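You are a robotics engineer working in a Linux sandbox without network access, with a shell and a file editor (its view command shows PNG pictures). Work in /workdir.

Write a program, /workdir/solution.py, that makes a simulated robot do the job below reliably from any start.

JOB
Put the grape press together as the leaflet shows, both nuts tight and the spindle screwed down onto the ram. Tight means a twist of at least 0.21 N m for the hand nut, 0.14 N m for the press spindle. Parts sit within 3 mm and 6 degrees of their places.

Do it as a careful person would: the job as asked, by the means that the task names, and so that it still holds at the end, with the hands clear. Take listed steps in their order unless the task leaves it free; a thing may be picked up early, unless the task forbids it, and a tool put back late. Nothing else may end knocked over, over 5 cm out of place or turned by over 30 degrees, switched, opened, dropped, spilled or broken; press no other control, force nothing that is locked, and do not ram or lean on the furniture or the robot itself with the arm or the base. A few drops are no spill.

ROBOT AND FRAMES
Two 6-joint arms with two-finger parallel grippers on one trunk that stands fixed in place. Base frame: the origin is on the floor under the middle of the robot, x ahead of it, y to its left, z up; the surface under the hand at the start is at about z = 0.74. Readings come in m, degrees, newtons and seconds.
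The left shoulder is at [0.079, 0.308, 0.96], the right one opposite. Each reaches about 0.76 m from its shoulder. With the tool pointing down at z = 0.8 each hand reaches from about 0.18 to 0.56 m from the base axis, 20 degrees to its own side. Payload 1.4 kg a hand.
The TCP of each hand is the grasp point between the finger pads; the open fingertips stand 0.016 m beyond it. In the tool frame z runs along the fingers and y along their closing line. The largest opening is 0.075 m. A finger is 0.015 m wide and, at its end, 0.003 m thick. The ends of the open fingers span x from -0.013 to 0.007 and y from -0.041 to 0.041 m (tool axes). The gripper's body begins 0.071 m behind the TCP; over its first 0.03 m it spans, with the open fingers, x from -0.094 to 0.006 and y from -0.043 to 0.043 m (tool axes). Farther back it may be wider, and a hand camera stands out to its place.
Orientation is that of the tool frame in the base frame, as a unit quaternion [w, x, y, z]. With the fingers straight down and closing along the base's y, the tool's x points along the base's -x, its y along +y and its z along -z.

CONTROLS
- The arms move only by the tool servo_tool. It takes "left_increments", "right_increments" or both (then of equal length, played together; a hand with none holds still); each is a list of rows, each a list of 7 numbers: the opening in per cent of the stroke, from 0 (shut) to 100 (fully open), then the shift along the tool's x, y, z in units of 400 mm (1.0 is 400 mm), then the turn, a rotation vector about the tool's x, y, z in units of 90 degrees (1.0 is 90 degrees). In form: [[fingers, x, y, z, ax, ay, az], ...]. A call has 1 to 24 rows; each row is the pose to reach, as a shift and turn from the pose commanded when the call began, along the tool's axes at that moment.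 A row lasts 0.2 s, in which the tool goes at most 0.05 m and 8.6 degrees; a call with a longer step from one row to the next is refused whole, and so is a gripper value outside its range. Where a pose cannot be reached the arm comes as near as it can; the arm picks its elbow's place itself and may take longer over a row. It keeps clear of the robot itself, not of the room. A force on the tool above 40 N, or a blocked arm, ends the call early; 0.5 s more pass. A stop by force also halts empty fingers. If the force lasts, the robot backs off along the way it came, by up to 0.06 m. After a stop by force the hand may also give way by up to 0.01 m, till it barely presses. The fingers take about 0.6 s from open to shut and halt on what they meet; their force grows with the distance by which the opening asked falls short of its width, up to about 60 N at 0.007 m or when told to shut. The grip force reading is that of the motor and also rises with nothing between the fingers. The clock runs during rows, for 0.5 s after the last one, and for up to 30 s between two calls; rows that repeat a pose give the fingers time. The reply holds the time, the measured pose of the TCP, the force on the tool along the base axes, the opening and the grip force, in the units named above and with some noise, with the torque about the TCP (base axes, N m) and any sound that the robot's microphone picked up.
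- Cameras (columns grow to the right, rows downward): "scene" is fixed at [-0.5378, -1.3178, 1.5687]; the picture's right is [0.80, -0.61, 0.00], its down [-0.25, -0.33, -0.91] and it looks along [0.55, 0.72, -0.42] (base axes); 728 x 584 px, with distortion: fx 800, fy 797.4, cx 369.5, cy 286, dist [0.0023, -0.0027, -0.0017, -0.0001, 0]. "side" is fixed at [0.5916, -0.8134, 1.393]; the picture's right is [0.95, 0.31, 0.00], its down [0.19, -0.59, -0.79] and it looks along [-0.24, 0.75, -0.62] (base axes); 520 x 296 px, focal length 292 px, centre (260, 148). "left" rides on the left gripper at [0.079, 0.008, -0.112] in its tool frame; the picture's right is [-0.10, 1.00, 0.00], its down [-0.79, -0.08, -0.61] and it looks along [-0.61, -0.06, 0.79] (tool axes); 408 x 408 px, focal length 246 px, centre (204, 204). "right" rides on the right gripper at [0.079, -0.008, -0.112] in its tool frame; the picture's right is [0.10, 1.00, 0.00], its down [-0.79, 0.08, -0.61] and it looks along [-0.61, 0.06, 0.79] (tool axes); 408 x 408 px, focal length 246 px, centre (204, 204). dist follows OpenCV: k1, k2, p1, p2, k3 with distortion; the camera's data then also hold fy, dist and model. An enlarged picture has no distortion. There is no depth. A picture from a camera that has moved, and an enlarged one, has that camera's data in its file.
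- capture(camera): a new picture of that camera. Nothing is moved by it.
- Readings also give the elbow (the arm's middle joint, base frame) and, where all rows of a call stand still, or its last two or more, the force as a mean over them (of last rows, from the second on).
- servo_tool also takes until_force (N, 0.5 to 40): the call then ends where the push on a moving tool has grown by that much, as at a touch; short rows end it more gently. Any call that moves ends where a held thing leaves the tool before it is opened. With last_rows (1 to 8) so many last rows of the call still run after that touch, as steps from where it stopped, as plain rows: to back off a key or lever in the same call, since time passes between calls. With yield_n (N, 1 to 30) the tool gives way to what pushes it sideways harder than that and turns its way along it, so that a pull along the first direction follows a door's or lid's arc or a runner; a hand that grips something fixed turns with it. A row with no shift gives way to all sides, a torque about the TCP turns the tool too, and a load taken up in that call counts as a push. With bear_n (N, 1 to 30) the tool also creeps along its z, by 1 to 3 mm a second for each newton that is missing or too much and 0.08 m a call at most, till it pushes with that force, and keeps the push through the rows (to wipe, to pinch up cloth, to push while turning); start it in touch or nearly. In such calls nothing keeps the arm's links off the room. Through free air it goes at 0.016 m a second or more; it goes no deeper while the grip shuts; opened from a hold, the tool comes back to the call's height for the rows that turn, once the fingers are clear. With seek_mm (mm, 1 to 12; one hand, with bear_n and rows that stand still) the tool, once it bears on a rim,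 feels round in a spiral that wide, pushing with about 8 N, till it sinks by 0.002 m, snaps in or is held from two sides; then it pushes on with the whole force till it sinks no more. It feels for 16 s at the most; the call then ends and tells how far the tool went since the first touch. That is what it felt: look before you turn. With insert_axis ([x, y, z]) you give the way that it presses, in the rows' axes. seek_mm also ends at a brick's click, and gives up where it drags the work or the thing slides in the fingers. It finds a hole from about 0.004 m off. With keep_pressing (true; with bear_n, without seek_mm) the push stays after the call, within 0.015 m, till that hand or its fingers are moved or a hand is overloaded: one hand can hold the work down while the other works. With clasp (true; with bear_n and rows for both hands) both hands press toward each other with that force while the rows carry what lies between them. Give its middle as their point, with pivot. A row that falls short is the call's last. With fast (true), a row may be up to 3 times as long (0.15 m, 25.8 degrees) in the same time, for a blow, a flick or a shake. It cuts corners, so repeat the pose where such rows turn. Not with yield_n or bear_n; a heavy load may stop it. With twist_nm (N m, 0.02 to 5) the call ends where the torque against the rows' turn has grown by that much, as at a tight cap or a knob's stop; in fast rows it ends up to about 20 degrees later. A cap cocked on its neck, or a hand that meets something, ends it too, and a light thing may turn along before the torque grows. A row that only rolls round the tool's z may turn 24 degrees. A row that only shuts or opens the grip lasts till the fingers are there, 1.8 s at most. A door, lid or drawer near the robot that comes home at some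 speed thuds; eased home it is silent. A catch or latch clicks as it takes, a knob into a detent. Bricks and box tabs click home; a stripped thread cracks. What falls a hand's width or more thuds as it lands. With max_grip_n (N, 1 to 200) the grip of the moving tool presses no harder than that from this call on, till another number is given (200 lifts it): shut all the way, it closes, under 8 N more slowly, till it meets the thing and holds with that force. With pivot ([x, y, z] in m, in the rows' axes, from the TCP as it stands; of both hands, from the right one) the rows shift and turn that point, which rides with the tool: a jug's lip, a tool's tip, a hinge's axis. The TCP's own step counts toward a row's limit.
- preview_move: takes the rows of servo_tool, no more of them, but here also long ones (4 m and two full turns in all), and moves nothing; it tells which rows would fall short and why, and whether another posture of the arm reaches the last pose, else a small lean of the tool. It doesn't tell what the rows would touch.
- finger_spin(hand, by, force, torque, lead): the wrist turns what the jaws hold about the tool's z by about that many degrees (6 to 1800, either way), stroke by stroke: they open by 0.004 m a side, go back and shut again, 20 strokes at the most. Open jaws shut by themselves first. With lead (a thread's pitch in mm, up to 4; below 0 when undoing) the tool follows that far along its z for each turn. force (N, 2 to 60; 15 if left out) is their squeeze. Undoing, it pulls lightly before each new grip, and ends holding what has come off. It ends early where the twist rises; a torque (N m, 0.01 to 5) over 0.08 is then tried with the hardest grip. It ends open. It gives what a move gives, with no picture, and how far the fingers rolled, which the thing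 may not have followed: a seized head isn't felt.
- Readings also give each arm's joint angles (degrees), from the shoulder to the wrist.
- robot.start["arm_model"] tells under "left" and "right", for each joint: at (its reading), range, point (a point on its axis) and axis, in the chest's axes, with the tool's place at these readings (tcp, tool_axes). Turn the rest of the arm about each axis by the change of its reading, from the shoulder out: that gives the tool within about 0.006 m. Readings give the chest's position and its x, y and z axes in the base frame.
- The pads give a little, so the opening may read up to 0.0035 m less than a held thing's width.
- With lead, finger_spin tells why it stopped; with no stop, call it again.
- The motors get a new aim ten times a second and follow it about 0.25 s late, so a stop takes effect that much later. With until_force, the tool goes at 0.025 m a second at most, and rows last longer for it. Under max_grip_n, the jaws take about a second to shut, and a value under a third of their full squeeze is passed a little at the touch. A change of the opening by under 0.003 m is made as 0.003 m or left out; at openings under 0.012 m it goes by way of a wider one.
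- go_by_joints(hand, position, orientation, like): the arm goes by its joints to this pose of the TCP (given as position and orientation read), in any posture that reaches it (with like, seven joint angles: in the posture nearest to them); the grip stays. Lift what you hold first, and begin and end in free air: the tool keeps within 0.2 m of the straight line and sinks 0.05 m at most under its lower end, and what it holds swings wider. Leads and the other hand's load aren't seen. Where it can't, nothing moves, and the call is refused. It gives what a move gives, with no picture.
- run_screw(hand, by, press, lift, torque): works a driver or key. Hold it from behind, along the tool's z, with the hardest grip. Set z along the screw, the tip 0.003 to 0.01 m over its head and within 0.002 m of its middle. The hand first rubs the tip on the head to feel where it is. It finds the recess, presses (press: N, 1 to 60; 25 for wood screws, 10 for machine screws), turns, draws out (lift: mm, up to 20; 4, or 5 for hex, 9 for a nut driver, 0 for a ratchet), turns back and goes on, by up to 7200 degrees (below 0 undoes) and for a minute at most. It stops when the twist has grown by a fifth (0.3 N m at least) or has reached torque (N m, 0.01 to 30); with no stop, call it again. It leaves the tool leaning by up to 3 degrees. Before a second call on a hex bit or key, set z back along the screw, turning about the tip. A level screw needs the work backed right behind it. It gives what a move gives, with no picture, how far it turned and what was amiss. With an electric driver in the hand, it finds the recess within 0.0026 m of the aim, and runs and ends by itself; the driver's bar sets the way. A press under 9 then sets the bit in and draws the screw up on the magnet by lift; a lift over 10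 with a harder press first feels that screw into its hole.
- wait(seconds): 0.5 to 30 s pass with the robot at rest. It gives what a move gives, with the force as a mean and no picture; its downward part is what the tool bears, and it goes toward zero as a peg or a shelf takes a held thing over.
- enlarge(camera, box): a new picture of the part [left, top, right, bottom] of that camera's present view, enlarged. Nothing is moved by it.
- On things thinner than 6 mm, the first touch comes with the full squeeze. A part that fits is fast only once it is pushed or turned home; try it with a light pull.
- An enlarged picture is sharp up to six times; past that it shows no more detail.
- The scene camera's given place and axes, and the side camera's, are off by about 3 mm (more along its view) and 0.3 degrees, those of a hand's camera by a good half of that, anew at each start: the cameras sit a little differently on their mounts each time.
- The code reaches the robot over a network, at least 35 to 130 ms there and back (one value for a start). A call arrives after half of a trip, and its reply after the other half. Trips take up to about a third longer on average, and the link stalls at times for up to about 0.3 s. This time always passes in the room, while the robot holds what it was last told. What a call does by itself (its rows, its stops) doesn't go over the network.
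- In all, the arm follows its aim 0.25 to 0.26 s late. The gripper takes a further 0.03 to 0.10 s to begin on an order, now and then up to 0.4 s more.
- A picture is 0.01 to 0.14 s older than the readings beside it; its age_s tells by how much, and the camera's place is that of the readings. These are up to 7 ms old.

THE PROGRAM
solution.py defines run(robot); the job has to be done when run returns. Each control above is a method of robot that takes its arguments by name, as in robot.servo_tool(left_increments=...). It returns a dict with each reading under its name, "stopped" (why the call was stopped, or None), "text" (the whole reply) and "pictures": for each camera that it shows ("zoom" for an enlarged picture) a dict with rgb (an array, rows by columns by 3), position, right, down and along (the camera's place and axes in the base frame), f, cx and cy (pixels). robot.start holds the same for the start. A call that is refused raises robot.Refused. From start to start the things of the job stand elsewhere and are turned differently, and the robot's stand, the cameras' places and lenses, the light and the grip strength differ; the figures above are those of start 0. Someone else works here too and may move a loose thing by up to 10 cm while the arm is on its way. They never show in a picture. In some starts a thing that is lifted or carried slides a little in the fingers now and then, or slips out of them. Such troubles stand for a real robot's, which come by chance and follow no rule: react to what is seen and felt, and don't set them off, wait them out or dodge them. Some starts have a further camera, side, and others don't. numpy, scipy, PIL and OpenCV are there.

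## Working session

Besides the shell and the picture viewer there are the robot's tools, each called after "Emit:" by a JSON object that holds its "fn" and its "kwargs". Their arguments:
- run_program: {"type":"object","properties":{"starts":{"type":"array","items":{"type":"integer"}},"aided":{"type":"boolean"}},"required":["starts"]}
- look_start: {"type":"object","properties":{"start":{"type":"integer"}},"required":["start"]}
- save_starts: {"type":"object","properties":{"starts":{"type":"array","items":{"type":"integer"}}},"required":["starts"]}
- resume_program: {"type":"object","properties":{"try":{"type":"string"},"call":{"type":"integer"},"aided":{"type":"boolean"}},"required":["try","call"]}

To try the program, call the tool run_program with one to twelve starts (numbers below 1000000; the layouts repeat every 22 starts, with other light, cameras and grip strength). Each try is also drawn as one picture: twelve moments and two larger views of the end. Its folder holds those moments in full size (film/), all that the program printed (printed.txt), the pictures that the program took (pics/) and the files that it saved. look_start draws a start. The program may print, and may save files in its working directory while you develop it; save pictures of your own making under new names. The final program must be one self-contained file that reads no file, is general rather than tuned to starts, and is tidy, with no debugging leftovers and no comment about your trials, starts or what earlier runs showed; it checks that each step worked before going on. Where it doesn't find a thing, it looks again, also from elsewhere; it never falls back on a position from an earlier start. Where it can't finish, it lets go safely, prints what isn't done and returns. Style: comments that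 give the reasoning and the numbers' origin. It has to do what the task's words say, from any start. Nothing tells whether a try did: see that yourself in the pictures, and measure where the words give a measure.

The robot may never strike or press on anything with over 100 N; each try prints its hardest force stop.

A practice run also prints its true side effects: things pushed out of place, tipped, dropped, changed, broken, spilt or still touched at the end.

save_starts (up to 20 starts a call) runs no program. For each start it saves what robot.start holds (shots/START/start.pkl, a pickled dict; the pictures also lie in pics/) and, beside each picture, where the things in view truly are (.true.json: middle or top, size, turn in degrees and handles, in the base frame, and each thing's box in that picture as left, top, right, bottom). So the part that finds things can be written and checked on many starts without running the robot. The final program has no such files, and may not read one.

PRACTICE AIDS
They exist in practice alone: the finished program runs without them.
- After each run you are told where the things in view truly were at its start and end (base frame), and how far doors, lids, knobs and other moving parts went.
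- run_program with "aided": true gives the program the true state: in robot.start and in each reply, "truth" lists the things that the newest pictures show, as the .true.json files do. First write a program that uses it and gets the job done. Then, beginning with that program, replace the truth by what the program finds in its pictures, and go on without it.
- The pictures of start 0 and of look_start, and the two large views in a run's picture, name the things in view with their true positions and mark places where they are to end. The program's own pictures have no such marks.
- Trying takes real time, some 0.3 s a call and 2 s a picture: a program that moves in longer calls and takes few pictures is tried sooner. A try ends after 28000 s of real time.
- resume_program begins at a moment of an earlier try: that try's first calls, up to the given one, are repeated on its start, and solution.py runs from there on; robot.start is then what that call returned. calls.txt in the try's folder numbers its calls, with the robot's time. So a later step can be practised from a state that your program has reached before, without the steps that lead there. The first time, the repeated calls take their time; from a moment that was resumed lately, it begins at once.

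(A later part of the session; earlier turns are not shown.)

```bash
cd /workdir && cat src/b_arm.py && cat exp/dbg.py && cat exp/heads.sh exp/brief.sh resume.sh
```

```text
# ---------------------------------------------------------------------------
# The arms. Link lengths and joint ranges are those of robot.start["arm_model"], put in one
# form for both sides: yaw, three pitches, wrist yaw and roll.
# ---------------------------------------------------------------------------
SHOULDER = np.array([0.06, 0.3, 0.0])       # the left yaw axis, from the chest
SHOULDER_OFFSET, UPPER_ARM, WRIST_LINK = 0.02, 0.264, 0.074
FOREARM = np.array([-0.06, 0.0, 0.245])
WRIST_TO_TCP = np.array([0.044, 0.0, 0.1663])
# The yaw is kept to the front, and the elbow (straight at 14 degrees) always a little bent.
LOWEST = np.array([-115, -86, 27, -86, -84, -116]) * DEG
HIGHEST = np.array([115, 116, 172, 86, 84, 116]) * DEG
# How far each joint's friction lets it stand from its command, as the readings show.
PLAY = np.array([0.2, 0.8, 0.5, 0.45, 0.45, 0.47]) * DEG
STIR = 0.04 * DEG                                   # less than this, a joint isn't asked to move
STIFFNESS = np.array([80, 80, 80, 10, 10, 10])      # N m per radian, from how far a push bends the arm
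STROKE = 0.075
ROW_SHIFT, ROW_TURN, MOST_ROWS = 0.048, 8.4 * DEG, 24   # just within what servo_tool takes

# A finger's sections as the cameras show them, in mm in the tool frame: z, front x, back x, thickness.
FINGER = np.array([[16, 6, -5, 2.5], [0, 6.5, -14.5, 4.5], [-20, 8, -32.5, 9.5], [-52, 6, -60, 22]])


def spins(axis, angles):
    """A stack of poses, turned about base axis 0, 1 or 2."""
    i, j = (axis + 1) % 3, (axis + 2) % 3
    T = np.tile(np.eye(4), np.shape(angles) + (1, 1))
    T[..., i, i] = T[..., j, j] = np.cos(angles)
    T[..., j, i] = np.sin(angles)
    T[..., i, j] = -T[..., j, i]
    return T


def finger_balls():
    """Balls (x, y, z, radius) that fill the finger on the +y side of a shut gripper."""
    balls = []
    for z in (14.5, 10.5, 6, 0, -7, -15, -24, -35, -47):
        front, back, thick = (np.interp(-z, -FINGER[:, 0], FINGER[:, k]) for k in (1, 2, 3))
        count = math.ceil((front - back - thick) / max(4.0, 0.7 * thick)) + 1
        balls += [(x, thick / 2, z, thick / 2) for x in np.linspace(front - thick / 2, back + thick / 2, count)]
    return np.array(balls + [(-68, 10, -52, 10), (-84, 10, -52, 10)]) * MM


def body_balls(sign):
    """Balls for the gripper's body, its roll motor, and the camera on its stalk."""
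    balls = [(x, y, -76, 17) for x in (-8, -32, -56, -80) for y in (-40, -14, 14, 40)]
    balls += [(-44, 0, z, 35) for z in (-105, -135)]
    balls += [(x, 4 * sign, -123, 7) for x in range(0, 71, 14)] + [(86, 8 * sign, -121, 14)]
    return np.array(balls) * MM


FINGER_BALLS = finger_balls()
FINGERS = 2 * len(FINGER_BALLS)
LINK_BALLS = {1: np.array([(0, 0, z, 45) for z in (120, 180)] + [(0, 0, 264, 55)]) * MM,
              2: np.array([(-55, 0, 20, 52)] + [(-60, 0, z, 34) for z in (75, 115, 155, 195)] + [(-60, 0, 245, 45)]) * MM,
              3: np.array([(0, 0, 74, 40), (-45, 0, 70, 36)]) * MM}


class Chain:
    """The geometry of one arm. Every method takes single values or stacks of them."""

    def __init__(self, side, chest):
        self.sign = 1 if side == "left" else -1
        self.base = np.asarray(chest, float) + SHOULDER * [1, self.sign, 1]
        self.body = body_balls(self.sign)

    def frames(self, q):
        """The frame of each joint, then that of the tool."""
        q = np.asarray(q)
        offsets = self.base, X * SHOULDER_OFFSET, Z * UPPER_ARM, FOREARM, Z * WRIST_LINK, 0 * Z
        frames, T = [], np.eye(4)
        for k, (axis, offset) in enumerate(zip((2, 1, 1, 1, 0, 2), offsets)):
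            T = T @ shift(*offset) @ spins(axis, q[..., k])
            frames.append(T)
        return frames + [T @ shift(*WRIST_TO_TCP)]

    def tool(self, q):
        return self.frames(q)[-1]

    def jacobian(self, q):
        """How the TCP shifts and the tool turns (base axes) with each joint."""
        frames = self.frames(q)
        axes = [T[:3, axis] for T, axis in zip(frames, (2, 1, 1, 1, 0, 2))]
        return np.array([np.r_[np.cross(a, frames[-1][:3, 3] - T[:3, 3]), a] for a, T in zip(axes, frames)]).T

    def joints(self, T):
        """The elbow-up joints for a tool pose. Out of reach, the elbow comes out straight."""
        R = T[..., :3, :3]
        wrist = T[..., :3, 3] - R @ WRIST_TO_TCP - self.base
        yaw = np.arctan2(wrist[..., 1], wrist[..., 0])
        L = spins(2, -yaw)[..., :3, :3] @ R
        pitch = np.arctan2(L[..., 0, 2], L[..., 2, 2]) % math.tau
        sideways = -np.arcsin(np.clip(L[..., 1, 2], -1, 1))
        roll = np.arctan2(L[..., 1, 0], L[..., 1, 1])
        out = np.hypot(wrist[..., 0], wrist[..., 1]) - SHOULDER_OFFSET - WRIST_LINK * np.sin(pitch)
        up = wrist[..., 2] - WRIST_LINK * np.cos(pitch)
        a, b = UPPER_ARM, norm(FOREARM)
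        bend = np.arccos(np.clip((out ** 2 + up ** 2 - a * a - b * b) / (2 * a * b), -1, 1))
        shoulder = np.arctan2(out, up) - np.arctan2(b * np.sin(bend), a + b * np.cos(bend))
        elbow = bend + math.atan2(-FOREARM[0], FOREARM[2])
        return np.stack([yaw, shoulder, elbow, pitch - shoulder - elbow, sideways, roll], axis=-1)

    def balls(self, q, opening):
        """Centres and radii of balls that fill the arm: first the fingers, then the body, then the links."""
        frames = self.frames(q)
        finger = FINGER_BALLS + [0, opening / 2, 0, 0]
        groups = [(frames[-1], np.vstack([finger, finger * [1, -1, 1, 1], self.body]))]
        groups += [(frames[k], balls) for k, balls in LINK_BALLS.items()]
        centres = [balls[:, :3] @ np.swapaxes(T[..., :3, :3], -1, -2) + T[..., None, :3, 3] for T, balls in groups]
        return np.concatenate(centres, axis=-2), np.concatenate([balls[:, 3] for _, balls in groups])


def slack(q):
    """How far the joint nearest to an end of its range is from it; below zero, the pose is out of reach."""
    return np.minimum(q - LOWEST, HIGHEST - q).min(axis=-1)


def read_pose(reply, side):
    w, *v = unit(reply[side + "_orientation"])
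    return shift(*reply[side + "_position"]) @ turn(unit(v) * 2 * math.atan2(norm(v), w))


class Trouble(Exception):
    """A step didn't work out. The job takes stock and tries it again."""


class Arm(Chain):
    """Drives one arm to joint values as they are read, making up for the joints' friction and sag.

    A joint stays put while its command lies within a band round it, and trails at that band's end when
    it moves. The band's middle and half width (play) are learnt as the arm works.
    """

    def __init__(self, robot, side):
        super().__init__(side, robot.start["chest position"])
        self.robot, self.side = robot, side
        self.note(robot.start)
        self.command = self.read.copy()
        self.width = STROKE                  # the opening asked for
        self.band = np.c_[np.zeros(6), PLAY]
        self.band_doubt = np.tile(np.diag([0.3 * DEG, 0.2 * DEG]) ** 2, (6, 1, 1))
        self.weight, self.lever = 0.0, 0 * Z

    def note(self, reply):
        self.read = read_pose(reply, self.side)
        self.q = self.joints(self.read)
        self.angles = list(reply[self.side + "_joint angles"])
        self.opening = reply[self.side + "_opening"]
        self.torque = np.array(reply[self.side + "_ft_torque"])

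    def arrived(self, reply, command, expected=None):
        """Takes in the reply to a move. True if it was stopped by what was `expected`; other stops are Trouble."""
        self.note(reply)
        stopped = reply["stopped"]
        self.command = self.read.copy() if stopped else command     # as the robot has it
        if stopped and not (expected and expected in stopped):
            raise Trouble(f"the {self.side} arm was stopped: {stopped}")
        return bool(stopped)

    def send(self, poses, widths=None, **options):
        """Commands the poses, a row each. True if they were ended by the twist that was asked for."""
        plan = list(zip(poses, widths or [self.width] * len(poses)))
        for first in range(0, len(plan), MOST_ROWS):
            part = plan[first:first + MOST_ROWS]
            steps = [(inv(self.command) @ T, width) for T, width in part]
            rows = [[100 * width / STROKE, *(D[:3, 3] / 0.4), *(turn_of(D) / (90 * DEG))] for D, width in steps]
            reply = self.robot.servo_tool(**{self.side + "_increments": np.array(rows).tolist()}, **options)
            command, self.width = part[-1]
            if self.arrived(reply, command, "torque grew" if "twist_nm" in options else None):
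                return True
        return False

    def rows_through(self, commands, pace=1.0):
        """Poses through the joint commands, as few as rows of `pace` times the full length allow."""
        poses, q = [self.command], self.joints(self.command)
        for goal in commands:
            for count in itertools.count(1):
                more = list(self.tool(np.linspace(q, goal, count + 1)[1:]))
                steps = np.array([gap(A, B) for A, B in zip(poses[-1:] + more, more)])
                if max(lengths(steps[:, :3]).max() / ROW_SHIFT, lengths(steps[:, 3:]).max() / ROW_TURN) <= pace:
                    break
            poses, q = poses + more, goal
        return poses[1:]

    def carry(self, mass, point=(0, 0, 0)):
        """Tells the arm what it bears from now on, and where in the tool frame."""
        self.weight, self.lever = 9.81 * mass, np.array(point)
        self.band_doubt[1:4, 0, 0] += (0.2 * DEG) ** 2

    def sag(self, q):
        """How far the command has to lie from each joint for it to be in the middle of its band."""
        lift = np.r_[Z, np.cross(self.tool(q)[:3, :3] @ self.lever, Z)] * self.weight
        return self.band[:, 0] + lift @ self.jacobian(q) / STIFFNESS

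    def lead(self, path):
        """Commands for a joint path, each at the end of the band toward which its joint moves."""
        play = self.band[:, 1]
        ahead = np.clip(self.joints(self.command) - self.q - self.sag(self.q), -play, play)
        commands, last = [], self.q
        for q in path:
            moving = np.abs(q - last) > STIR
            ahead = np.where(moving, play * np.sign(q - last), ahead)
            if not commands:
                commands.append(last + self.sag(last) + ahead)      # takes up the play, so all joints start together
            last = np.where(moving, q, last)
            commands.append(last + self.sag(last) + ahead)
        return commands

    def follow(self, path, pace=1.0, **options):
        """Moves along a joint path."""
        far = min(1.0, norm(path[-1] - self.q) / (60 * DEG))
        self.band_doubt += far * np.diag([0.2 * DEG, 0.08 * DEG]) ** 2
        poses = self.rows_through(self.lead(path), pace)
        return self.send(poses + poses[-1:], **options)

    def jump(self, command):
        """A short step by joints: it is truer than rows are, and doesn't build on the last command."""
        T = self.tool(command)
        half = turn_of(T) / 2
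        quaternion = [math.cos(norm(half)), *(unit(half) * math.sin(norm(half))).tolist()]
        try:
            reply = self.robot.go_by_joints(hand=self.side, position=T[:3, 3].tolist(), orientation=quaternion,
                                            like=self.angles)
        except self.robot.Refused:
            self.send(self.rows_through([command]))
        else:
            self.arrived(reply, T)

    def step(self, q):
        """One jump toward joint values. How far each joint gets tells where its band ends."""
        before, command = self.q, self.lead([q])[-1]
        self.jump(command)
        way = np.sign(q - before) * (np.abs(q - before) > STIR)
        # A joint that didn't stir has its band's end a little farther still.
        stuck = (self.q - before) * way < 0.75 * STIR
        surprise = command - self.q - self.sag(self.q) - way * (self.band[:, 1] - 2 * STIR * stuck)
        for k in np.flatnonzero(way):
            h, P = np.array([1, way[k]]), self.band_doubt[k] + np.diag([0.05 * DEG, 0.01 * DEG]) ** 2
            gain = P @ h / (h @ P @ h + (0.13 * DEG) ** 2)
            self.band[k] += gain * surprise[k]
            self.band_doubt[k] = P - np.outer(gain, h @ P)
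        self.band[:, 1] = np.clip(self.band[:, 1], 0.3 * PLAY, 3 * PLAY)

    def settle(self, q, within, tip=(0, 0, 0)):
        """Corrects in free air until `tip` (tool frame) is read that near its place, sideways.

        Height counts half as much, and a turn by a lever of 0.04 m.
        """
        goal, learnt, sizes = self.tool(q) @ shift(*tip), self.band.copy(), []
        for _ in range(6):
            error = gap(self.read @ shift(*tip), goal)
            sizes.append(max(norm(error[:2]), abs(error[2]) / 2, 0.04 * norm(error[3:])))
            if sizes[-1] < within:
                break
            if len(sizes) > 2 and sizes[-1] > max(4 * MM, 0.7 * sizes[-3]):
                self.band = learnt
                raise Trouble(f"something holds the {self.side} arm up")
            self.step(q)

    def relax(self):
        """Puts the command in the middle of the friction band, so that the arm pushes on nothing."""
        self.jump(self.q + self.sag(self.q))

    def fingers(self, width, **options):
        self.send([self.command], [min(width, STROKE)], **options)


# ======== development hooks
import pickle,time,traceback,sys
np.set_printoptions(precision=1,suppress=True,linewidth=200)
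_L=open('say.txt','w'); G={'pic':0,'call':0,'t':0,'truth':[]}
def say(*a): print('[%d]'%G['call'],*a,file=_L,flush=True)
def v6(s): return '(%s|%s)'%(' '.join('%.1f'%(x/MM) for x in s[:3]),' '.join('%.1f'%(x/DEG) for x in s[3:]))
NAMES={'press pan':PAN,'strainer dish':DISH,'basket half':HALF,'brass staple':STAPLE,'spacer tube':TUBE,'press ram':RAM,'crossbar':BAR,'hand nut':NUT,'press spindle':SPINDLE,'spacer holder':TUBE_STAND,'press parts holder':HOLDER,'press leaflet':LEAFLET}
CEN={PAN:(0,-14,85),HALF:(32,0,42.5),LEAFLET:(0,159,-19.5)}
def centre(kind,pose): return apply(pose,np.array(CEN[kind])*MM if kind in CEN else kind.shape.middle)
class Spy:
    def __init__(s,r): s.r=r; s.start=r.start; s.log=[]; s.Refused=r.Refused
    def __getattr__(s,n):
        def f(**k):
            G['call']+=1
            try: r=getattr(s.r,n)(**k)
            except s.Refused as e: say('REFUSED',n,e); raise
            G['last']=r; G['t']=r.get('time_s',G['t'])
            if r.get('pictures') and 'truth' in r: t=r['truth']; G['truth']=t['things'] if isinstance(t,dict) else t
            if r.get('pictures'):
                p=next(iter(r['pictures'].values())); G['npic']=G.get('npic',-1)+1; G.setdefault('pics',[]).append((G['npic'],{a:b for a,b in p.items() if a!='rgb'},k.get('box'),G['call']))
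            if r.get('stopped'): say('STOP',r['stopped'])
            snd=[l for l in r.get('text','').splitlines() if 'sound' in l.lower() or 'heard' in l.lower()]
            if snd: say('SOUND',snd)
            s.log.append((n,k,{a:b for a,b in r.items() if a not in('pictures','truth')})); return r
        return f
def wrapm(cls,name,before=None,after=None):
    f=getattr(cls,name)
    def g(s,*a,**k):
        if before: before(s,*a,**k)
        r=f(s,*a,**k)
        if after: after(s,r,*a,**k)
        return r
    setattr(cls,name,g)
def tr(thing):
    c=[t for t in G['truth'] if NAMES.get(t['name']) is thing.kind]
    return min(c,key=lambda t:norm(centre(thing.kind,thing.pose)-t['centre'])) if c else None
def flush_pic():
    if G.get('im') is not None and G.get('drawn'): cv2.imwrite('ov%04d.jpg'%G['imcall'],G['im'],[cv2.IMWRITE_JPEG_QUALITY,85])
    G['im']=None
def _pic(s,view,camera,points=None):
    flush_pic(); G['im']=cv2.resize(view.rgb.astype('u1')[...,::-1],None,fx=1.5,fy=1.5,interpolation=cv2.INTER_CUBIC); G['imcall']=G['call']; G['drawn']=0; G['zoom']=points is not None
wrapm(World,'picture',after=_pic)
def status(fit,im,k=1.5):
    v=fit.view; k=len(im)/v.size[1]; o=fit.shape.outline(inv(fit.pose)[:3,3]); p,l=o[:2]; ok=v.inside(v.project(apply(fit.pose,p)))
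    if fit.hidden: ok&=~fit.hidden(l)
    if ok.sum()<2: return
    px,nr,_=trace(v,fit.pose,o.only(ok)); off,cl=v.edges_near(px,nr,2)
    for u,o,c in zip((px+.5)*k-.5,off,cl): cv2.circle(im,tuple((u*16).round().astype(int)),16,(0,255,0) if c>.25 and abs(o)<1.3 else (255,128,0) if c>.25 else (0,0,255),-1,cv2.LINE_AA,4)
def _fit(s,fit,view,camera,thing,*a,**k): G['fit']=fit; G.setdefault('fits',[]).append(fit)
wrapm(World,'fit',after=_fit)
_track=World.track
def track(s,view,camera,thing):
    G['fit']=None; G['fits']=[]; b=inv(camera.pose)@thing.pose; r=_track(s,view,camera,thing); f=G['fit']
    if f is not None and f.pixels>0:
        status(f,G['im']); G['drawn']=1
        if thing in G.get('watch',()) or r is False:
            G.setdefault('notes',[]).append('%s%s %s %.2f/%.2f/%.2f d%.1f'%('z:' if G['zoom'] else '',thing.kind.name.split()[-1][:4],{True:'ok',False:'GONE',None:'no'}[r],f.share,f.support,f.colour,norm(apply(inv(camera.pose)@thing.pose,thing.shape.middle)-apply(b,thing.shape.middle))/MM))
    return r
World.track=track
_study=Worker.glance
def study(s,thing,place=None,*a,**k):
    G['watch']=[thing]+([place.owner] if place and place.owner else []); G['notes']=[]
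    try: return _study(s,thing,place,*a,**k)
    finally:
        o=''; t=tr(thing)
        if place:
            o='miss'+v6(place.miss(thing)); tp=place.owner and tr(place.owner)
            if t and tp:
                R=turn(-Z*tp['yaw']*DEG)[:3,:3]; e=place.owner.pose[:3,:3].T@(centre(thing.kind,thing.pose)-centre(place.owner.kind,place.owner.pose))-R@np.subtract(t['centre'],tp['centre']); o+=' err%s t%s'%(e/MM,t['tilt'])
        elif t: o='tilt%s'%t['tilt']
        say('  study',', '.join(G['notes']),o); G['watch']=[]; flush_pic()
Worker.glance=study
def lean(T): return math.acos(-T[2,2])/DEG
wrapm(Worker,'pick',lambda s,t,g:say('PICK',s.arm.side,t.kind.name,'at',t.middle/MM,'cost %.1f'%g.cost,'t=%.0f'%G['t']),lambda s,r,t,g:say(' held',v6(step_to(g.square.pose,t.grip.pose)),'open %.1f'%(s.arm.opening/MM),'tilt %.0f'%lean(s.hand.pose)))
wrapm(Worker,'put',lambda s,t,p:say('PUT',s.arm.side,t.kind.name,p.owner and p.owner.kind.name,p.pose[:3,3]/MM,'t=%.0f'%G['t']))
wrapm(Worker,'settle',lambda s,*a:G.update(c0=G['call'],e0=gap(s.hand.pose,a[0])),lambda s,r,T,*a:say('   settle',v6(G['e0']),G['call']-G['c0'],v6(gap(s.hand.pose,T))))
wrapm(Worker,'creep',lambda s,*a:G.update(c0=G['call']),lambda s,r,T,w:say('   creep',w/MM,G['call']-G['c0'],'lag %.1f'%(r/MM),v6(gap(T,s.hand.pose))))
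wrapm(Worker,'screw',lambda s,t,th,g,a:say('SCREW',s.arm.side,t.kind.name,'lean %.0f'%lean(g.pose),a[[0,-1]]/DEG,'t=%.0f'%G['t']))
wrapm(Worker,'lower',None,lambda s,r,T,*a:say('   lower',r,v6(gap(T,s.hand.pose))))
wrapm(Worker,'travel',lambda s,q:G.update(c0=G['call']),lambda s,r,q:say('   travel',G['call']-G['c0'],v6(gap(s.arm.tool(q),s.hand.pose))))
def _conf(s,r,thing,camera,rivals):
    t=tr(thing); f=max(G['fits'],key=lambda f:f.merit); g=rivals[0][0]; P=camera.pose@f.pose; e=t and (centre(thing.kind,P)-t['centre'])/MM
    if G.get('im') is not None: status(f,G['im']); G['drawn']=1
    say('  confirm',thing.kind.name,r,'%.2f/%.2f/%.2f'%(g.share,g.support,g.colour),'z %.2f/%.2f'%(f.support,f.colour),np.round(centre(thing.kind,P)/MM),'tilt %.0f'%(math.acos(min(1,P[2,2]))/DEG),e,'WRONG' if t and thing.kind is not LEAFLET and r!=(norm(e)<25) else '')
wrapm(World,'confirm',lambda *a:G.update(fits=[]),_conf)
wrapm(Job,'survey',None,lambda s,r,*a:say('SURVEY missing',[t.kind.name for t in s.world.things if not t.known]))
_ti=Trouble.__init__
def _tinit(s,*a):
    _ti(s,*a)
    if 'no hand gets' not in a[0]: say('TROUBLE',*a); print('T%d'%G['call'],*a)
Trouble.__init__=_tinit
import io,base64,zlib
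def _consts():
    c={'SIEVE':SIEVE}
    for i,k in enumerate(KINDS):
        c['k%d'%i]=k; c['s%d'%i]=k.shape
        for j,g in enumerate(k.grips): c['g%d_%d'%(i,j)]=g
    return c
def snapshot(job,name):
    ids={id(v):k for k,v in _consts().items()}; ids[id(job.world.robot)]='robot'
    for k,v in list(globals().items()):
        if isinstance(v,type) and v.__module__==Job.__module__: ids[id(v)]='C:'+k
    class P(pickle.Pickler):
        def persistent_id(s,o): return ids.get(id(o))
    for c in job.world.cameras.values(): c.whole.rgb=c.whole.tones=c.whole.blind=None
    P(open(name,'wb')).dump(job)
def restore(data,robot):
    c=dict(_consts(),robot=robot)
    class U(pickle.Unpickler):
        def persistent_load(s,k): return globals()[k[2:]] if k.startswith('C:') else c[k]
    return U(io.BytesIO(data)).load()
def _snap(s,goal):
    G['job']=s
    if G.get('skip'): return
    say('GOAL',goal.kind.name); snapshot(s,'job%04d.pkl'%G['call'])
wrapm(Job,'complete',_snap)
wrapm(Worker,'tug',lambda s,p,g:say('TUG',s.arm.side,p.pose[:3,3]/MM,yaw_of(p.pose)/DEG),lambda s,r,p,g:say(' TUGGED',p.pose[:3,3]/MM,yaw_of(p.pose)/DEG))
wrapm(World,'lose',lambda s,t:say('LOSE',t.kind.name,t.middle/MM))
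EV=[]
def _code(place):
    job=G['job']
    if place is None: return None
    if place.owner is None: return ('table',KINDS.index(place.kind),place.local)
    for i,r in enumerate(job.world.racks):
        if r is place: return ('rack',i)
    for i,st in enumerate(job.steps):
        for j,g in enumerate(st):
            if g is place: return ('goal',i,j)
            if getattr(g,'start',None) is place: return ('start',i,j)
def _th(t): return (KINDS.index(t.kind),t.middle,t.held)
def event(cls,name,enc):
    f=getattr(cls,name)
    def g(s,*a,**k):
        if G.get('inev'): return f(s,*a,**k)
        w=G['job'].world; G['inev']=1; G['pics']=[]; e=dict(name=name,call=G['call'],arms=[(h.arm.q.copy(),h.arm.read.copy(),h.arm.opening) for h in w.hands],**enc(s,*a,**k))
        try: return f(s,*a,**k)
        finally: G['inev']=0; e['pics']=G['pics']; e['truth']=G['truth']; EV.append(e)
    setattr(cls,name,g)
event(World,'look',lambda s,h,*a:dict(side=h.arm.side))
event(World,'search',lambda s,h,*a:dict(side=h.arm.side))
event(Worker,'study',lambda s,t,p=None:dict(side=s.arm.side,thing=_th(t),place=_code(p)))
event(Worker,'glance',lambda s,t,p=None,m=0:dict(side=s.arm.side,thing=_th(t),place=_code(p)))
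event(World,'bed',lambda s,t,p:dict(thing=_th(t),place=_code(p)))
event(World,'grasp',lambda s,h,t,g:dict(side=h.arm.side,thing=_th(t),grip=g.pose))
event(World,'release',lambda s,t,p:dict(thing=_th(t),place=_code(p)))
wrapm(Job,'__init__',None,lambda s,r,robot:G.update(job=s))
RESUME=None
def _resumed(robot):
    G['call']=RESUME[0]; job=restore(zlib.decompress(base64.b64decode(RESUME[1])),robot); G['job']=job
    if len(RESUME)>2: return RESUME[2](job)
    print(job.assemble()); job.persist(job.clear_hands,tries=3)
_run0=run
def _run(robot): return _resumed(robot) if RESUME else _run0(robot)
def run(robot):
    robot=Spy(robot); t0=time.time(); c0=time.process_time()
    try: _run(robot)
    except BaseException: say(traceback.format_exc()); print(traceback.format_exc()[-120:])
    finally:
        flush_pic(); pickle.dump(robot.log,open('log.pkl','wb')); pickle.dump((robot.start,EV),open('events.pkl','wb')); print('calls',G['call'],'real %.0f cpu %.0f sim %.0f'%(time.time()-t0,time.process_time()-c0,G['t']))

_follow=Arm.follow
def _fol(s,path,*a,**k):
    r=_follow(s,path,*a,**k)
    if G.get('clutched'): say('   twist',G['clutched'],r,(s.torque*100).round(),v6(gap(s.tool(path[-1]),s.read)))
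    return r
Arm.follow=_fol
wrapm(Arm,'fingers',lambda s,w,**k:G.update(clutched=0))
wrapm(Worker,'clutch',None,lambda s,r,t,f:G.update(clutched=round(f)))
#!/bin/bash
grep -E "PICK|PUT|GOAL|TROUBLE|STOP|SOUND|SCREW|TUG|LOSE|SURVEY|REFUSED" /workdir/runs/$1/say.txt | grep -v "missing \[\]" | sed -E 's/ +/ /g' | cut -c1-150 | head -${2:-60}
#!/bin/bash
# brief.sh RUN from to [width]
awk -v a=${2:-0} -v b=${3:-99999} '{n=substr($1,2)+0} n>=a && n<=b' /workdir/runs/$1/say.txt | sed -E 's/ ok [0-9.]+\/([0-9.]+)\/[0-9.]+ d/ \1 d/g; s/ +/ /g' | cut -c1-${4:-190}
#!/bin/bash
# resume.sh RUNDIR CALL [extra.py]
cd /workdir
python3 - "$@" > /tmp/res.py <<'P'
import sys,base64,zlib
print("RESUME=[%d,%r]"%(int(sys.argv[2]),base64.b64encode(zlib.compress(open('runs/%s/job%04d.pkl'%(sys.argv[1],int(sys.argv[2])),'rb').read())).decode()))
P
./build.sh exp/dbg.py /tmp/res.py $3
```

Emit:
{"fn": "run_program", "kwargs": {"starts": [0,6,2,5], "aided": true}}

```text
start 0: the program ran to its end; ended at 2362 s after 2236 calls; force stops 0; side effects: none; picture: runs/024_start0/film.png
truly, at the start (base frame, m): press pan middle [0.465, 0.045, 0.825], turned -95.0 degrees; strainer dish middle [0.306, 0.262, 0.748], turned 113.0 degrees; basket half middle [0.606, 0.268, 0.782], turned 91.0 degrees; basket half middle [0.525, 0.382, 0.782], turned -82.0 degrees; brass staple middle [0.595, -0.315, 0.759], turned 69.0 degrees; spacer tube middle [0.31, 0.405, 0.812], turned -91.0 degrees; brass staple middle [0.5, -0.406, 0.759], turned -59.0 degrees; spacer tube middle [0.38, 0.404, 0.812], turned -91.0 degrees; press ram middle [0.425, -0.258, 0.79], turned -30.0 degrees; crossbar middle [0.26, -0.173, 0.751], turned 88.0 degrees; hand nut middle [0.432, -0.363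, 0.749], turned -130.0 degrees; hand nut middle [0.32, -0.278, 0.749], turned -118.0 degrees; press spindle middle [0.426, -0.438, 0.757], turned 75.0 degrees; spacer holder middle [0.345, 0.405, 0.765], turned -91.0 degrees; press parts holder middle [0.545, -0.22, 0.76], turned -90.0 degrees
truly, at the end (base frame, m): press pan middle [0.465, 0.045, 0.825], turned -94.0 degrees; strainer dish middle [0.479, 0.043, 0.761], turned 29.0 degrees; basket half middle [0.481, 0.075, 0.795], turned 85.0 degrees; basket half middle [0.477, 0.011, 0.795], turned -95.0 degrees; brass staple middle [0.403, 0.05, 0.828], turned 92.0 degrees; spacer tube middle [0.487, 0.143, 0.809], turned -135.0 degrees; brass staple middle [0.555, 0.037, 0.828], turned -90.0 degrees; spacer tube middle [0.471, -0.055, 0.809], turned -139.0 degrees; press ram middle [0.478, 0.043, 0.806], turned -3.0 degrees; crossbar middle [0.479, 0.044, 0.877], turned 85.0 degrees; hand nut middle [0.471, -0.056, 0.897], turned -76.0 degrees; hand nut middle [0.487, 0.143, 0.897], turned -104.0 degrees; press spindle middle [0.361, 0.175, 0.756], turned -161.0 degrees; spacer holder middle [0.345, 0.404, 0.765], turned -91.0 degrees
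T231 something has been moved
T1042 the spindle doesn't go down into its place
T1175 the spindle doesn't go down into its place
T1293 the spindle doesn't go down into its place
T1427 the spindle doesn't go down into its place
T1552 the spindle doesn't go down into its place
T1686 the spindle doesn't go down into its place
T1820 the spindle doesn't go down into its place
T1954 the spindle doesn't go down into its place
T2079 the spindle doesn't go down into its place
T2215 the spindle doesn't go down into its place
Not done: spindle, because the spindle doesn't go down into its place.
calls 2236 real 2419 cpu 295 sim 2362

start 6: the program ran to its end; ended at 2549 s after 1560 calls; force stops 1, the hardest at 50 N; side effects: none; picture: runs/024_start6/film.png
truly, at the start (base frame, m): press pan middle [0.479, 0.235, 0.825], turned -86.0 degrees; strainer dish middle [0.307, 0.454, 0.748], turned 169.0 degrees; basket half middle [0.566, 0.623, 0.782], turned 127.0 degrees; basket half middle [0.547, 0.455, 0.782], turned 85.0 degrees; brass staple middle [0.373, -0.256, 0.759], turned -19.0 degrees; spacer tube middle [0.289, 0.565, 0.812], turned -88.0 degrees; brass staple middle [0.498, -0.237, 0.759], turned -116.0 degrees; spacer tube middle [0.359, 0.568, 0.812], turned -88.0 degrees; press ram middle [0.382, -0.017, 0.79], turned 81.0 degrees; crossbar middle [0.269, -0.09, 0.751], turned -86.0 degrees; hand nut middle [0.435, -0.155, 0.749], turned -55.0 degrees; hand nut middle [0.495, 0.023, 0.749], turned 30.0 degrees; press spindle middle [0.575, -0.209, 0.781], turned -126.0 degrees; spacer holder middle [0.324, 0.567, 0.765], turned -88.0 degrees
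truly, at the end (base frame, m): press pan middle [0.479, 0.235, 0.825], turned -86.0 degrees; strainer dish middle [0.493, 0.237, 0.761], turned -112.0 degrees; basket half middle [0.49, 0.269, 0.795], turned 94.0 degrees; basket half middle [0.496, 0.205, 0.795], turned -85.0 degrees; brass staple middle [0.567, 0.243, 0.828], turned -81.0 degrees; spacer tube middle [0.499, 0.137, 0.809], turned -114.0 degrees; brass staple middle [0.416, 0.231, 0.828], turned -82.0 degrees; spacer tube middle [0.485, 0.335, 0.809], turned -113.0 degrees; press ram middle [0.492, 0.238, 0.806], turned 29.0 degrees; crossbar middle [0.493, 0.237, 0.877], turned -86.0 degrees; hand nut middle [0.485, 0.336, 0.897], turned -34.0 degrees; hand nut middle [0.5, 0.137, 0.897], turned -13.0 degrees; press spindle middle [0.493, 0.237, 0.92], turned 136.0 degrees; spacer holder middle [0.324, 0.567, 0.765], turned -88.0 degrees
T76 the left arm was stopped: stopped in row 3 (left hand): the held thing left the tool; the commanded pose is now the measured one
T1028 the right arm was stopped: stopped in row 6 (right hand): the held thing left the tool; the commanded pose is now the measured one
T1058 the right arm doesn't reach
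T1093 the left arm was stopped: stopped (left hand): the force on the tool passed its limit at 50 N (the readings are from after the stop); the commanded pose is now the measured one
T1112 something holds the left arm up
T1128 something holds the left arm up
T1248 something holds the left arm up
T1252 the left arm was stopped: stopped in row 9 (left hand): the held thing left the tool; the commanded pose is now the measured one
T1287 the spindle isn't seen where it should be
T1424 no spindle can be brought to its place
T1559 no spindle can be brought to its place
Not done: spindle, because no spindle can be brought to its place.
calls 1560 real 2680 cpu 882 sim 2549

start 2: the program ran to its end; ended at 434 s after 342 calls; force stops 0; side effects: none; picture: runs/024_start2/film.png
truly, at the start (base frame, m): press pan middle [0.551, 0.171, 0.825], turned 174.0 degrees; strainer dish middle [0.402, 0.399, 0.748], turned 86.0 degrees; basket half middle [0.608, 0.452, 0.782], turned -78.0 degrees; basket half middle [0.661, 0.584, 0.782], turned 94.0 degrees; brass staple middle [0.702, -0.055, 0.759], turned -62.0 degrees; spacer tube middle [0.372, 0.582, 0.812], turned -111.0 degrees; brass staple middle [0.596, -0.228, 0.746], turned 170.0 degrees; spacer tube middle [0.437, 0.557, 0.812], turned -111.0 degrees; press ram middle [0.444, -0.02, 0.79], turned -171.0 degrees; crossbar middle [0.327, 0.0, 0.751], turned -100.0 degrees; hand nut middle [0.673, -0.044, 0.749], turned 150.0 degrees; hand nut middle [0.371, -0.207, 0.749], turned 53.0 degrees; press spindle middle [0.451, -0.245, 0.757], turned -140.0 degrees; spacer holder middle [0.404, 0.569, 0.765], turned -111.0 degrees; press parts holder middle [0.576, -0.089, 0.76], turned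 -82.0 degrees
truly, at the end (base frame, m): press pan middle [0.551, 0.171, 0.825], turned 174.0 degrees; strainer dish middle [0.55, 0.156, 0.761], turned 157.0 degrees; basket half middle [0.518, 0.161, 0.795], turned 175.0 degrees; basket half middle [0.582, 0.154, 0.795], turned -6.0 degrees; brass staple middle [0.702, -0.055, 0.759], turned -62.0 degrees; spacer tube middle [0.372, 0.582, 0.812], turned -111.0 degrees; brass staple middle [0.332, 0.182, 0.759], turned -28.0 degrees; spacer tube middle [0.437, 0.557, 0.812], turned -111.0 degrees; press ram middle [0.444, -0.02, 0.79], turned -171.0 degrees; crossbar middle [0.327, 0.0, 0.751], turned -100.0 degrees; hand nut middle [0.673, -0.044, 0.749], turned 150.0 degrees; hand nut middle [0.371, -0.207, 0.749], turned 53.0 degrees; press spindle middle [0.451, -0.245, 0.757], turned -140.0 degrees; spacer holder middle [0.404, 0.569, 0.765], turned -111.0 degrees
T284 something has been moved
T332 no staple can be brought to its place
T333 no staple can be brought to its place
T334 no staple can be brought to its place
T335 no staple can be brought to its place
T336 no staple can be brought to its place
T337 no staple can be brought to its place
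T338 no staple can be brought to its place
T339 no staple can be brought to its place
T340 no staple can be brought to its place
Not done: staple, ram, spacer tube, crossbar, nut, spindle, because no staple can be brought to its place.
calls 342 real 485 cpu 167 sim 434

start 5: the program ran to its end; ended at 2356 s after 2128 calls; force stops 0; side effects: bp spindle is still touched; picture: runs/024_start5/film.png
truly, at the start (base frame, m): press pan middle [0.566, 0.147, 0.825], turned -91.0 degrees; strainer dish middle [0.498, 0.401, 0.748], turned -25.0 degrees; basket half middle [0.737, 0.273, 0.782], turned -1.0 degrees; basket half middle [0.618, 0.572, 0.782], turned -96.0 degrees; brass staple middle [0.402, -0.298, 0.759], turned 42.0 degrees; spacer tube middle [0.37, 0.558, 0.812], turned -89.0 degrees; brass staple middle [0.57, -0.302, 0.759], turned -80.0 degrees; spacer tube middle [0.44, 0.559, 0.812], turned -89.0 degrees; press ram middle [0.494, -0.094, 0.79], turned -48.0 degrees; crossbar middle [0.371, -0.046, 0.751], turned 89.0 degrees; hand nut middle [0.528, -0.203, 0.749], turned 28.0 degrees; hand nut middle [0.667, -0.299, 0.749], turned -72.0 degrees; press spindle middle [0.516, -0.399, 0.757], turned 33.0 degrees; spacer holder middle [0.405, 0.559, 0.765], turned -89.0 degrees; press parts holder middle [0.645, -0.12, 0.76], turned -90.0 degrees
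truly, at the end (base frame, m): press pan middle [0.551, 0.151, 0.825], turned -84.0 degrees; strainer dish middle [0.566, 0.153, 0.761], turned -96.0 degrees; basket half middle [0.561, 0.186, 0.795], turned 96.0 degrees; basket half middle [0.568, 0.122, 0.795], turned -84.0 degrees; brass staple middle [0.64, 0.161, 0.828], turned 97.0 degrees; spacer tube middle [0.575, 0.053, 0.809], turned -159.0 degrees; brass staple middle [0.489, 0.146, 0.828], turned -83.0 degrees; spacer tube middle [0.556, 0.252, 0.809], turned -125.0 degrees; press ram middle [0.567, 0.153, 0.806], turned -7.0 degrees; crossbar middle [0.566, 0.152, 0.877], turned 95.0 degrees; hand nut middle [0.555, 0.252, 0.897], turned 37.0 degrees; hand nut middle [0.575, 0.053, 0.897], turned -76.0 degrees; press spindle middle [0.558, 0.154, 0.948], turned 170.0 degrees; press parts holder middle [0.645, -0.12, 0.76], turned -90.0 degrees; press leaflet middle [0.91, 0.172, 0.873], turned -89.0 degrees
T606 the left arm was stopped: stopped in row 5 (left hand): the held thing left the tool; the commanded pose is now the measured one
T670 something holds the left arm up
T1249 the spindle doesn't go down into its place
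T1392 the spindle doesn't go down into its place
T1458 something holds the left arm up
T1609 the spindle doesn't go down into its place
T1667 something holds the left arm up
T1851 something holds the left arm up
T1862 something holds the left arm up
T2033 something holds the left arm up
T2121 the left arm doesn't reach
T2124 no spindle can be brought to its place
T2124 there is no place to set the spindle down
T2126 there is no place to set the spindle down
T2128 there is no place to set the spindle down
Not done: spindle, because no spindle can be brought to its place.
calls 2128 real 2703 cpu 348 sim 2356
```

```bash
cd /workdir && exp/brief.sh 024_start0 905 1045 170 | head -90
```

```text
[906] study cros 1.00 d0.4, spin 0.95 d0.0, z:cros 1.00 d0.4, z:spin 0.92 d0.0 miss(-0.7 -1.2 27.1|-0.4 0.3 0.0) err[-2.3 2.6 0.6] t0
[909] creep [0. 0. 8.] 3 lag 0.2 (-0.5 -0.1 0.2|0.1 0.2 0.3)
[911] study cros 1.00 d1.2, spin 0.95 d0.0, z:cros 0.98 d0.4, z:spin 0.92 d0.0 miss(-0.2 2.0 21.1|0.1 0.1 0.0) err[-1.8 2.1 0.6] t0
[912] settle (1.2 -1.3 -1.1|-0.0 -0.2 -0.5) 1 (0.1 0.5 1.2|0.1 0.1 0.0)
[915] creep [ 0.1 0. 21. ] 3 lag 17.5 (1.7 0.7 17.5|0.8 -1.1 -0.0)
[915] lower False (1.7 0.7 16.5|0.8 -1.1 -0.0)
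[917] settle (2.7 -0.0 -0.4|0.1 0.1 -0.3) 0 (2.7 -0.0 -0.4|0.1 0.1 -0.3)
[919] study cros 1.00 d0.7, spin 0.95 d0.0, z:cros 0.98 d0.1, z:spin 0.92 d0.0 miss(-1.3 -0.1 28.6|-0.3 -0.0 0.0) err[-2.1 2.9 0.1] t0
[922] creep [0. 0. 8.] 3 lag 0.8 (1.3 -0.4 0.8|0.1 -0.0 -0.1)
[924] study cros 1.00 d1.0, spin 0.95 d0.0, z:cros 1.00 d0.3, z:spin 0.91 d0.0 miss(0.7 0.1 21.3|-0.0 -0.2 0.0) err[-2.8 2.3 0.8] t1
[927] creep [ 0.1 0. 21. ] 3 lag 17.4 (1.6 1.1 17.4|0.7 -0.8 0.1)
[927] lower False (1.6 1.1 16.4|0.7 -0.8 0.1)
[930] settle (2.2 1.4 0.7|-0.2 -0.1 0.3) 1 (0.5 0.6 -0.7|-0.2 -0.0 0.0)
[932] study cros 1.00 d0.2, spin 0.95 d0.0, z:cros 1.00 d0.1, z:spin 0.92 d0.0 miss(1.0 -0.4 29.4|0.1 -0.1 0.0) err[-2. 2.9 0.9] t1
[935] creep [0. 0. 8.] 3 lag -1.0 (0.2 -0.8 -1.0|-0.3 0.3 -0.0)
[937] study cros 0.99 d0.3, spin 0.95 d0.0, z:cros 1.00 d0.1, z:spin 0.93 d0.0 miss(0.9 -0.7 19.6|-0.1 0.3 0.0) err[-2. 2.5 0.1] t0
[943] settle (-0.4 0.6 0.4|0.3 -0.2 0.1) 6 (0.5 -0.4 -0.0|0.2 -0.1 -0.1)
[946] creep [ 0.1 0. 21. ] 3 lag 17.4 (0.8 1.8 17.4|0.8 -1.0 0.1)
[946] lower False (0.8 1.8 16.4|0.8 -1.0 0.1)
[948] settle (0.2 1.6 -1.9|-0.4 0.3 0.4) 0 (0.2 1.6 -1.9|-0.4 0.3 0.4)
[950] study cros 1.00 d0.2, spin 0.94 d0.0, z:cros 1.00 d0.1, z:spin 0.92 d0.0 miss(-1.5 -1.1 30.5|-0.0 -0.5 0.0) err[-2.2 2.5 0. ] t1
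[953] creep [0. 0. 8.] 3 lag 0.9 (0.4 0.7 0.9|0.2 -0.2 0.1)
[955] study cros 1.00 d0.5, spin 0.95 d0.0, z:cros 1.00 d0.2, z:spin 0.93 d0.0 miss(0.3 -0.6 21.8|-0.1 -0.3 0.0) err[-2.7 3.3 0.3] t1
[961] settle (-1.3 -0.6 -1.8|-0.2 0.3 0.1) 6 (-0.3 -0.5 -1.7|-0.2 0.5 0.1)
[963] study cros 1.00 d0.3, spin 0.95 d0.0, z:cros 1.00 d0.2, z:spin 0.92 d0.0 miss(0.0 -1.7 22.5|-0.3 -0.5 0.0) err[-2.7 3.1 -0. ] t1
[967] settle (-1.4 0.4 -2.4|-0.1 0.6 0.3) 4 (0.2 -0.4 -0.9|0.1 0.1 -0.1)
[969] study cros 0.98 d0.5, spin 0.94 d0.0, z:cros 0.99 d0.2, z:spin 0.93 d0.0 miss(-1.0 -0.9 20.8|-0.1 -0.0 0.0) err[-2.5 3. 0.3] t1
[975] settle (-0.8 0.1 -0.8|0.1 0.1 0.1) 6 (0.2 -0.3 0.9|-0.0 -0.1 -0.0)
[978] creep [ 0.1 0. 21. ] 3 lag 17.5 (1.8 0.2 17.5|0.6 -0.8 -0.1)
[978] lower False (1.8 0.2 16.5|0.6 -0.8 -0.1)
[980] settle (-0.2 1.8 -1.4|0.1 0.1 -0.0) 0 (-0.2 1.8 -1.4|0.1 0.1 -0.0)
[982] study cros 1.00 d0.5, spin 0.94 d0.0, z:cros 1.00 d0.0, z:spin 0.93 d0.0 miss(-1.1 -1.0 29.5|-0.2 -0.0 0.0) err[-2.6 3.1 0. ] t1
[985] creep [0. 0. 8.] 3 lag 0.2 (0.1 -0.8 0.2|-0.1 0.1 -0.4)
[987] study cros 1.00 d0.7, spin 0.93 d0.0, z:cros 1.00 d0.1, z:spin 0.94 d0.0 miss(-0.2 -0.7 21.2|-0.1 0.1 0.0) err[-1.8 2.6 0.7] t1
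[991] settle (-1.2 1.3 -1.2|0.1 -0.0 0.6) 4 (-0.2 0.4 0.1|0.1 -0.0 0.1)
[994] creep [ 0.1 0. 21. ] 3 lag 17.5 (1.5 1.5 17.5|0.9 -1.1 0.1)
[994] lower False (1.5 1.5 16.5|0.9 -1.1 0.1)
[996] settle (1.1 0.2 0.6|-0.2 0.2 0.1) 0 (1.1 0.2 0.6|-0.2 0.2 0.1)
[998] study cros 1.00 d1.1, spin 0.95 d0.0, z:cros 1.00 d0.2, z:spin 0.93 d0.0 miss(-0.2 0.6 27.7|-0.1 -0.2 0.0) err[-2.9 2.5 0.2] t1
[1001] creep [0. 0. 8.] 3 lag 1.6 (0.7 1.3 1.6|0.3 -0.4 -0.1)
[1003] study cros 1.00 d0.9, spin 0.94 d0.0, z:cros 1.00 d0.2, z:spin 0.94 d0.0 miss(2.6 -0.0 22.7|-0.2 -0.6 0.0) err[-2.9 3.1 0.2] t2
[1005] settle (-0.4 -2.1 -2.7|-0.3 0.5 0.0) 2 (0.3 -0.2 0.5|0.1 -0.0 -0.0)
[1007] study cros 0.98 d0.3, spin 0.95 d0.0, z:cros 0.99 d0.2, z:spin 0.93 d0.0 miss(0.4 -1.3 19.2|-0.1 0.2 0.0) err[-1.8 2.6 0.7] t1
[1010] creep [ 0.1 0. 21. ] 3 lag 17.9 (1.0 1.0 17.9|0.9 -1.0 -0.1)
[1010] lower False (1.0 1.0 16.9|0.9 -1.0 -0.1)
[1012] settle (1.1 0.2 0.2|-0.3 0.2 0.0) 0 (1.1 0.2 0.2|-0.3 0.2 0.0)
[1014] study cros 0.98 d0.9, spin 0.95 d0.0, z:cros 0.98 d0.1, z:spin 0.93 d0.0 miss(3.1 -1.1 28.0|-0.0 -0.4 0.0) err[-2.2 2.9 0.5] t1
[1017] creep [ 0. -0. 8.] 3 lag 0.1 (0.6 -0.1 0.1|-0.0 0.1 0.1)
[1019] study cros 1.00 d0.6, spin 0.95 d0.0, z:cros 1.00 d0.2, z:spin 0.93 d0.0 miss(3.8 -1.2 20.8|-0.0 0.0 0.0) err[-2.8 3.1 0.3] t1
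[1023] settle (-1.6 0.5 -0.8|0.0 -0.0 0.2) 4 (-0.1 0.4 -0.1|-0.0 -0.0 -0.2)
[1026] creep [ 0.1 -0. 21. ] 3 lag 17.4 (0.4 1.8 17.4|0.9 -1.0 0.1)
[1026] lower False (0.4 1.8 16.4|0.9 -1.0 0.1)
[1029] settle (-0.7 -1.3 -6.0|-0.7 0.8 0.0) 1 (-0.3 0.0 -1.3|-0.0 0.2 0.1)
[1031] study cros 1.00 d0.9, spin 0.94 d0.0, z:cros 1.00 d0.3, z:spin 0.94 d0.0 miss(-2.7 1.2 29.0|-0.1 0.1 0.0) err[-2. 2.7 0.5] t1
[1034] creep [ 0. -0. 8.] 3 lag -0.8 (-0.1 0.0 -0.8|-0.2 0.1 -0.1)
[1036] study cros 0.99 d0.6, spin 0.95 d0.0, z:cros 0.98 d0.2, z:spin 0.95 d0.0 miss(-3.1 -0.0 19.5|-0.0 0.3 0.0) err[-3.1 3. -0. ] t1
[1040] creep [ 0.1 -0. 21. ] 4 lag 14.6 (0.3 0.9 14.6|0.7 -0.8 0.2)
[1040] lower False (0.3 0.9 13.6|0.7 -0.8 0.2)
[1042] TROUBLE the spindle doesn't go down into its place
[1045] GOAL spindle
[1045] SURVEY missing []
[1045] PUT right spindle crossbar [480.8 55.4 870.6] t=1443
```

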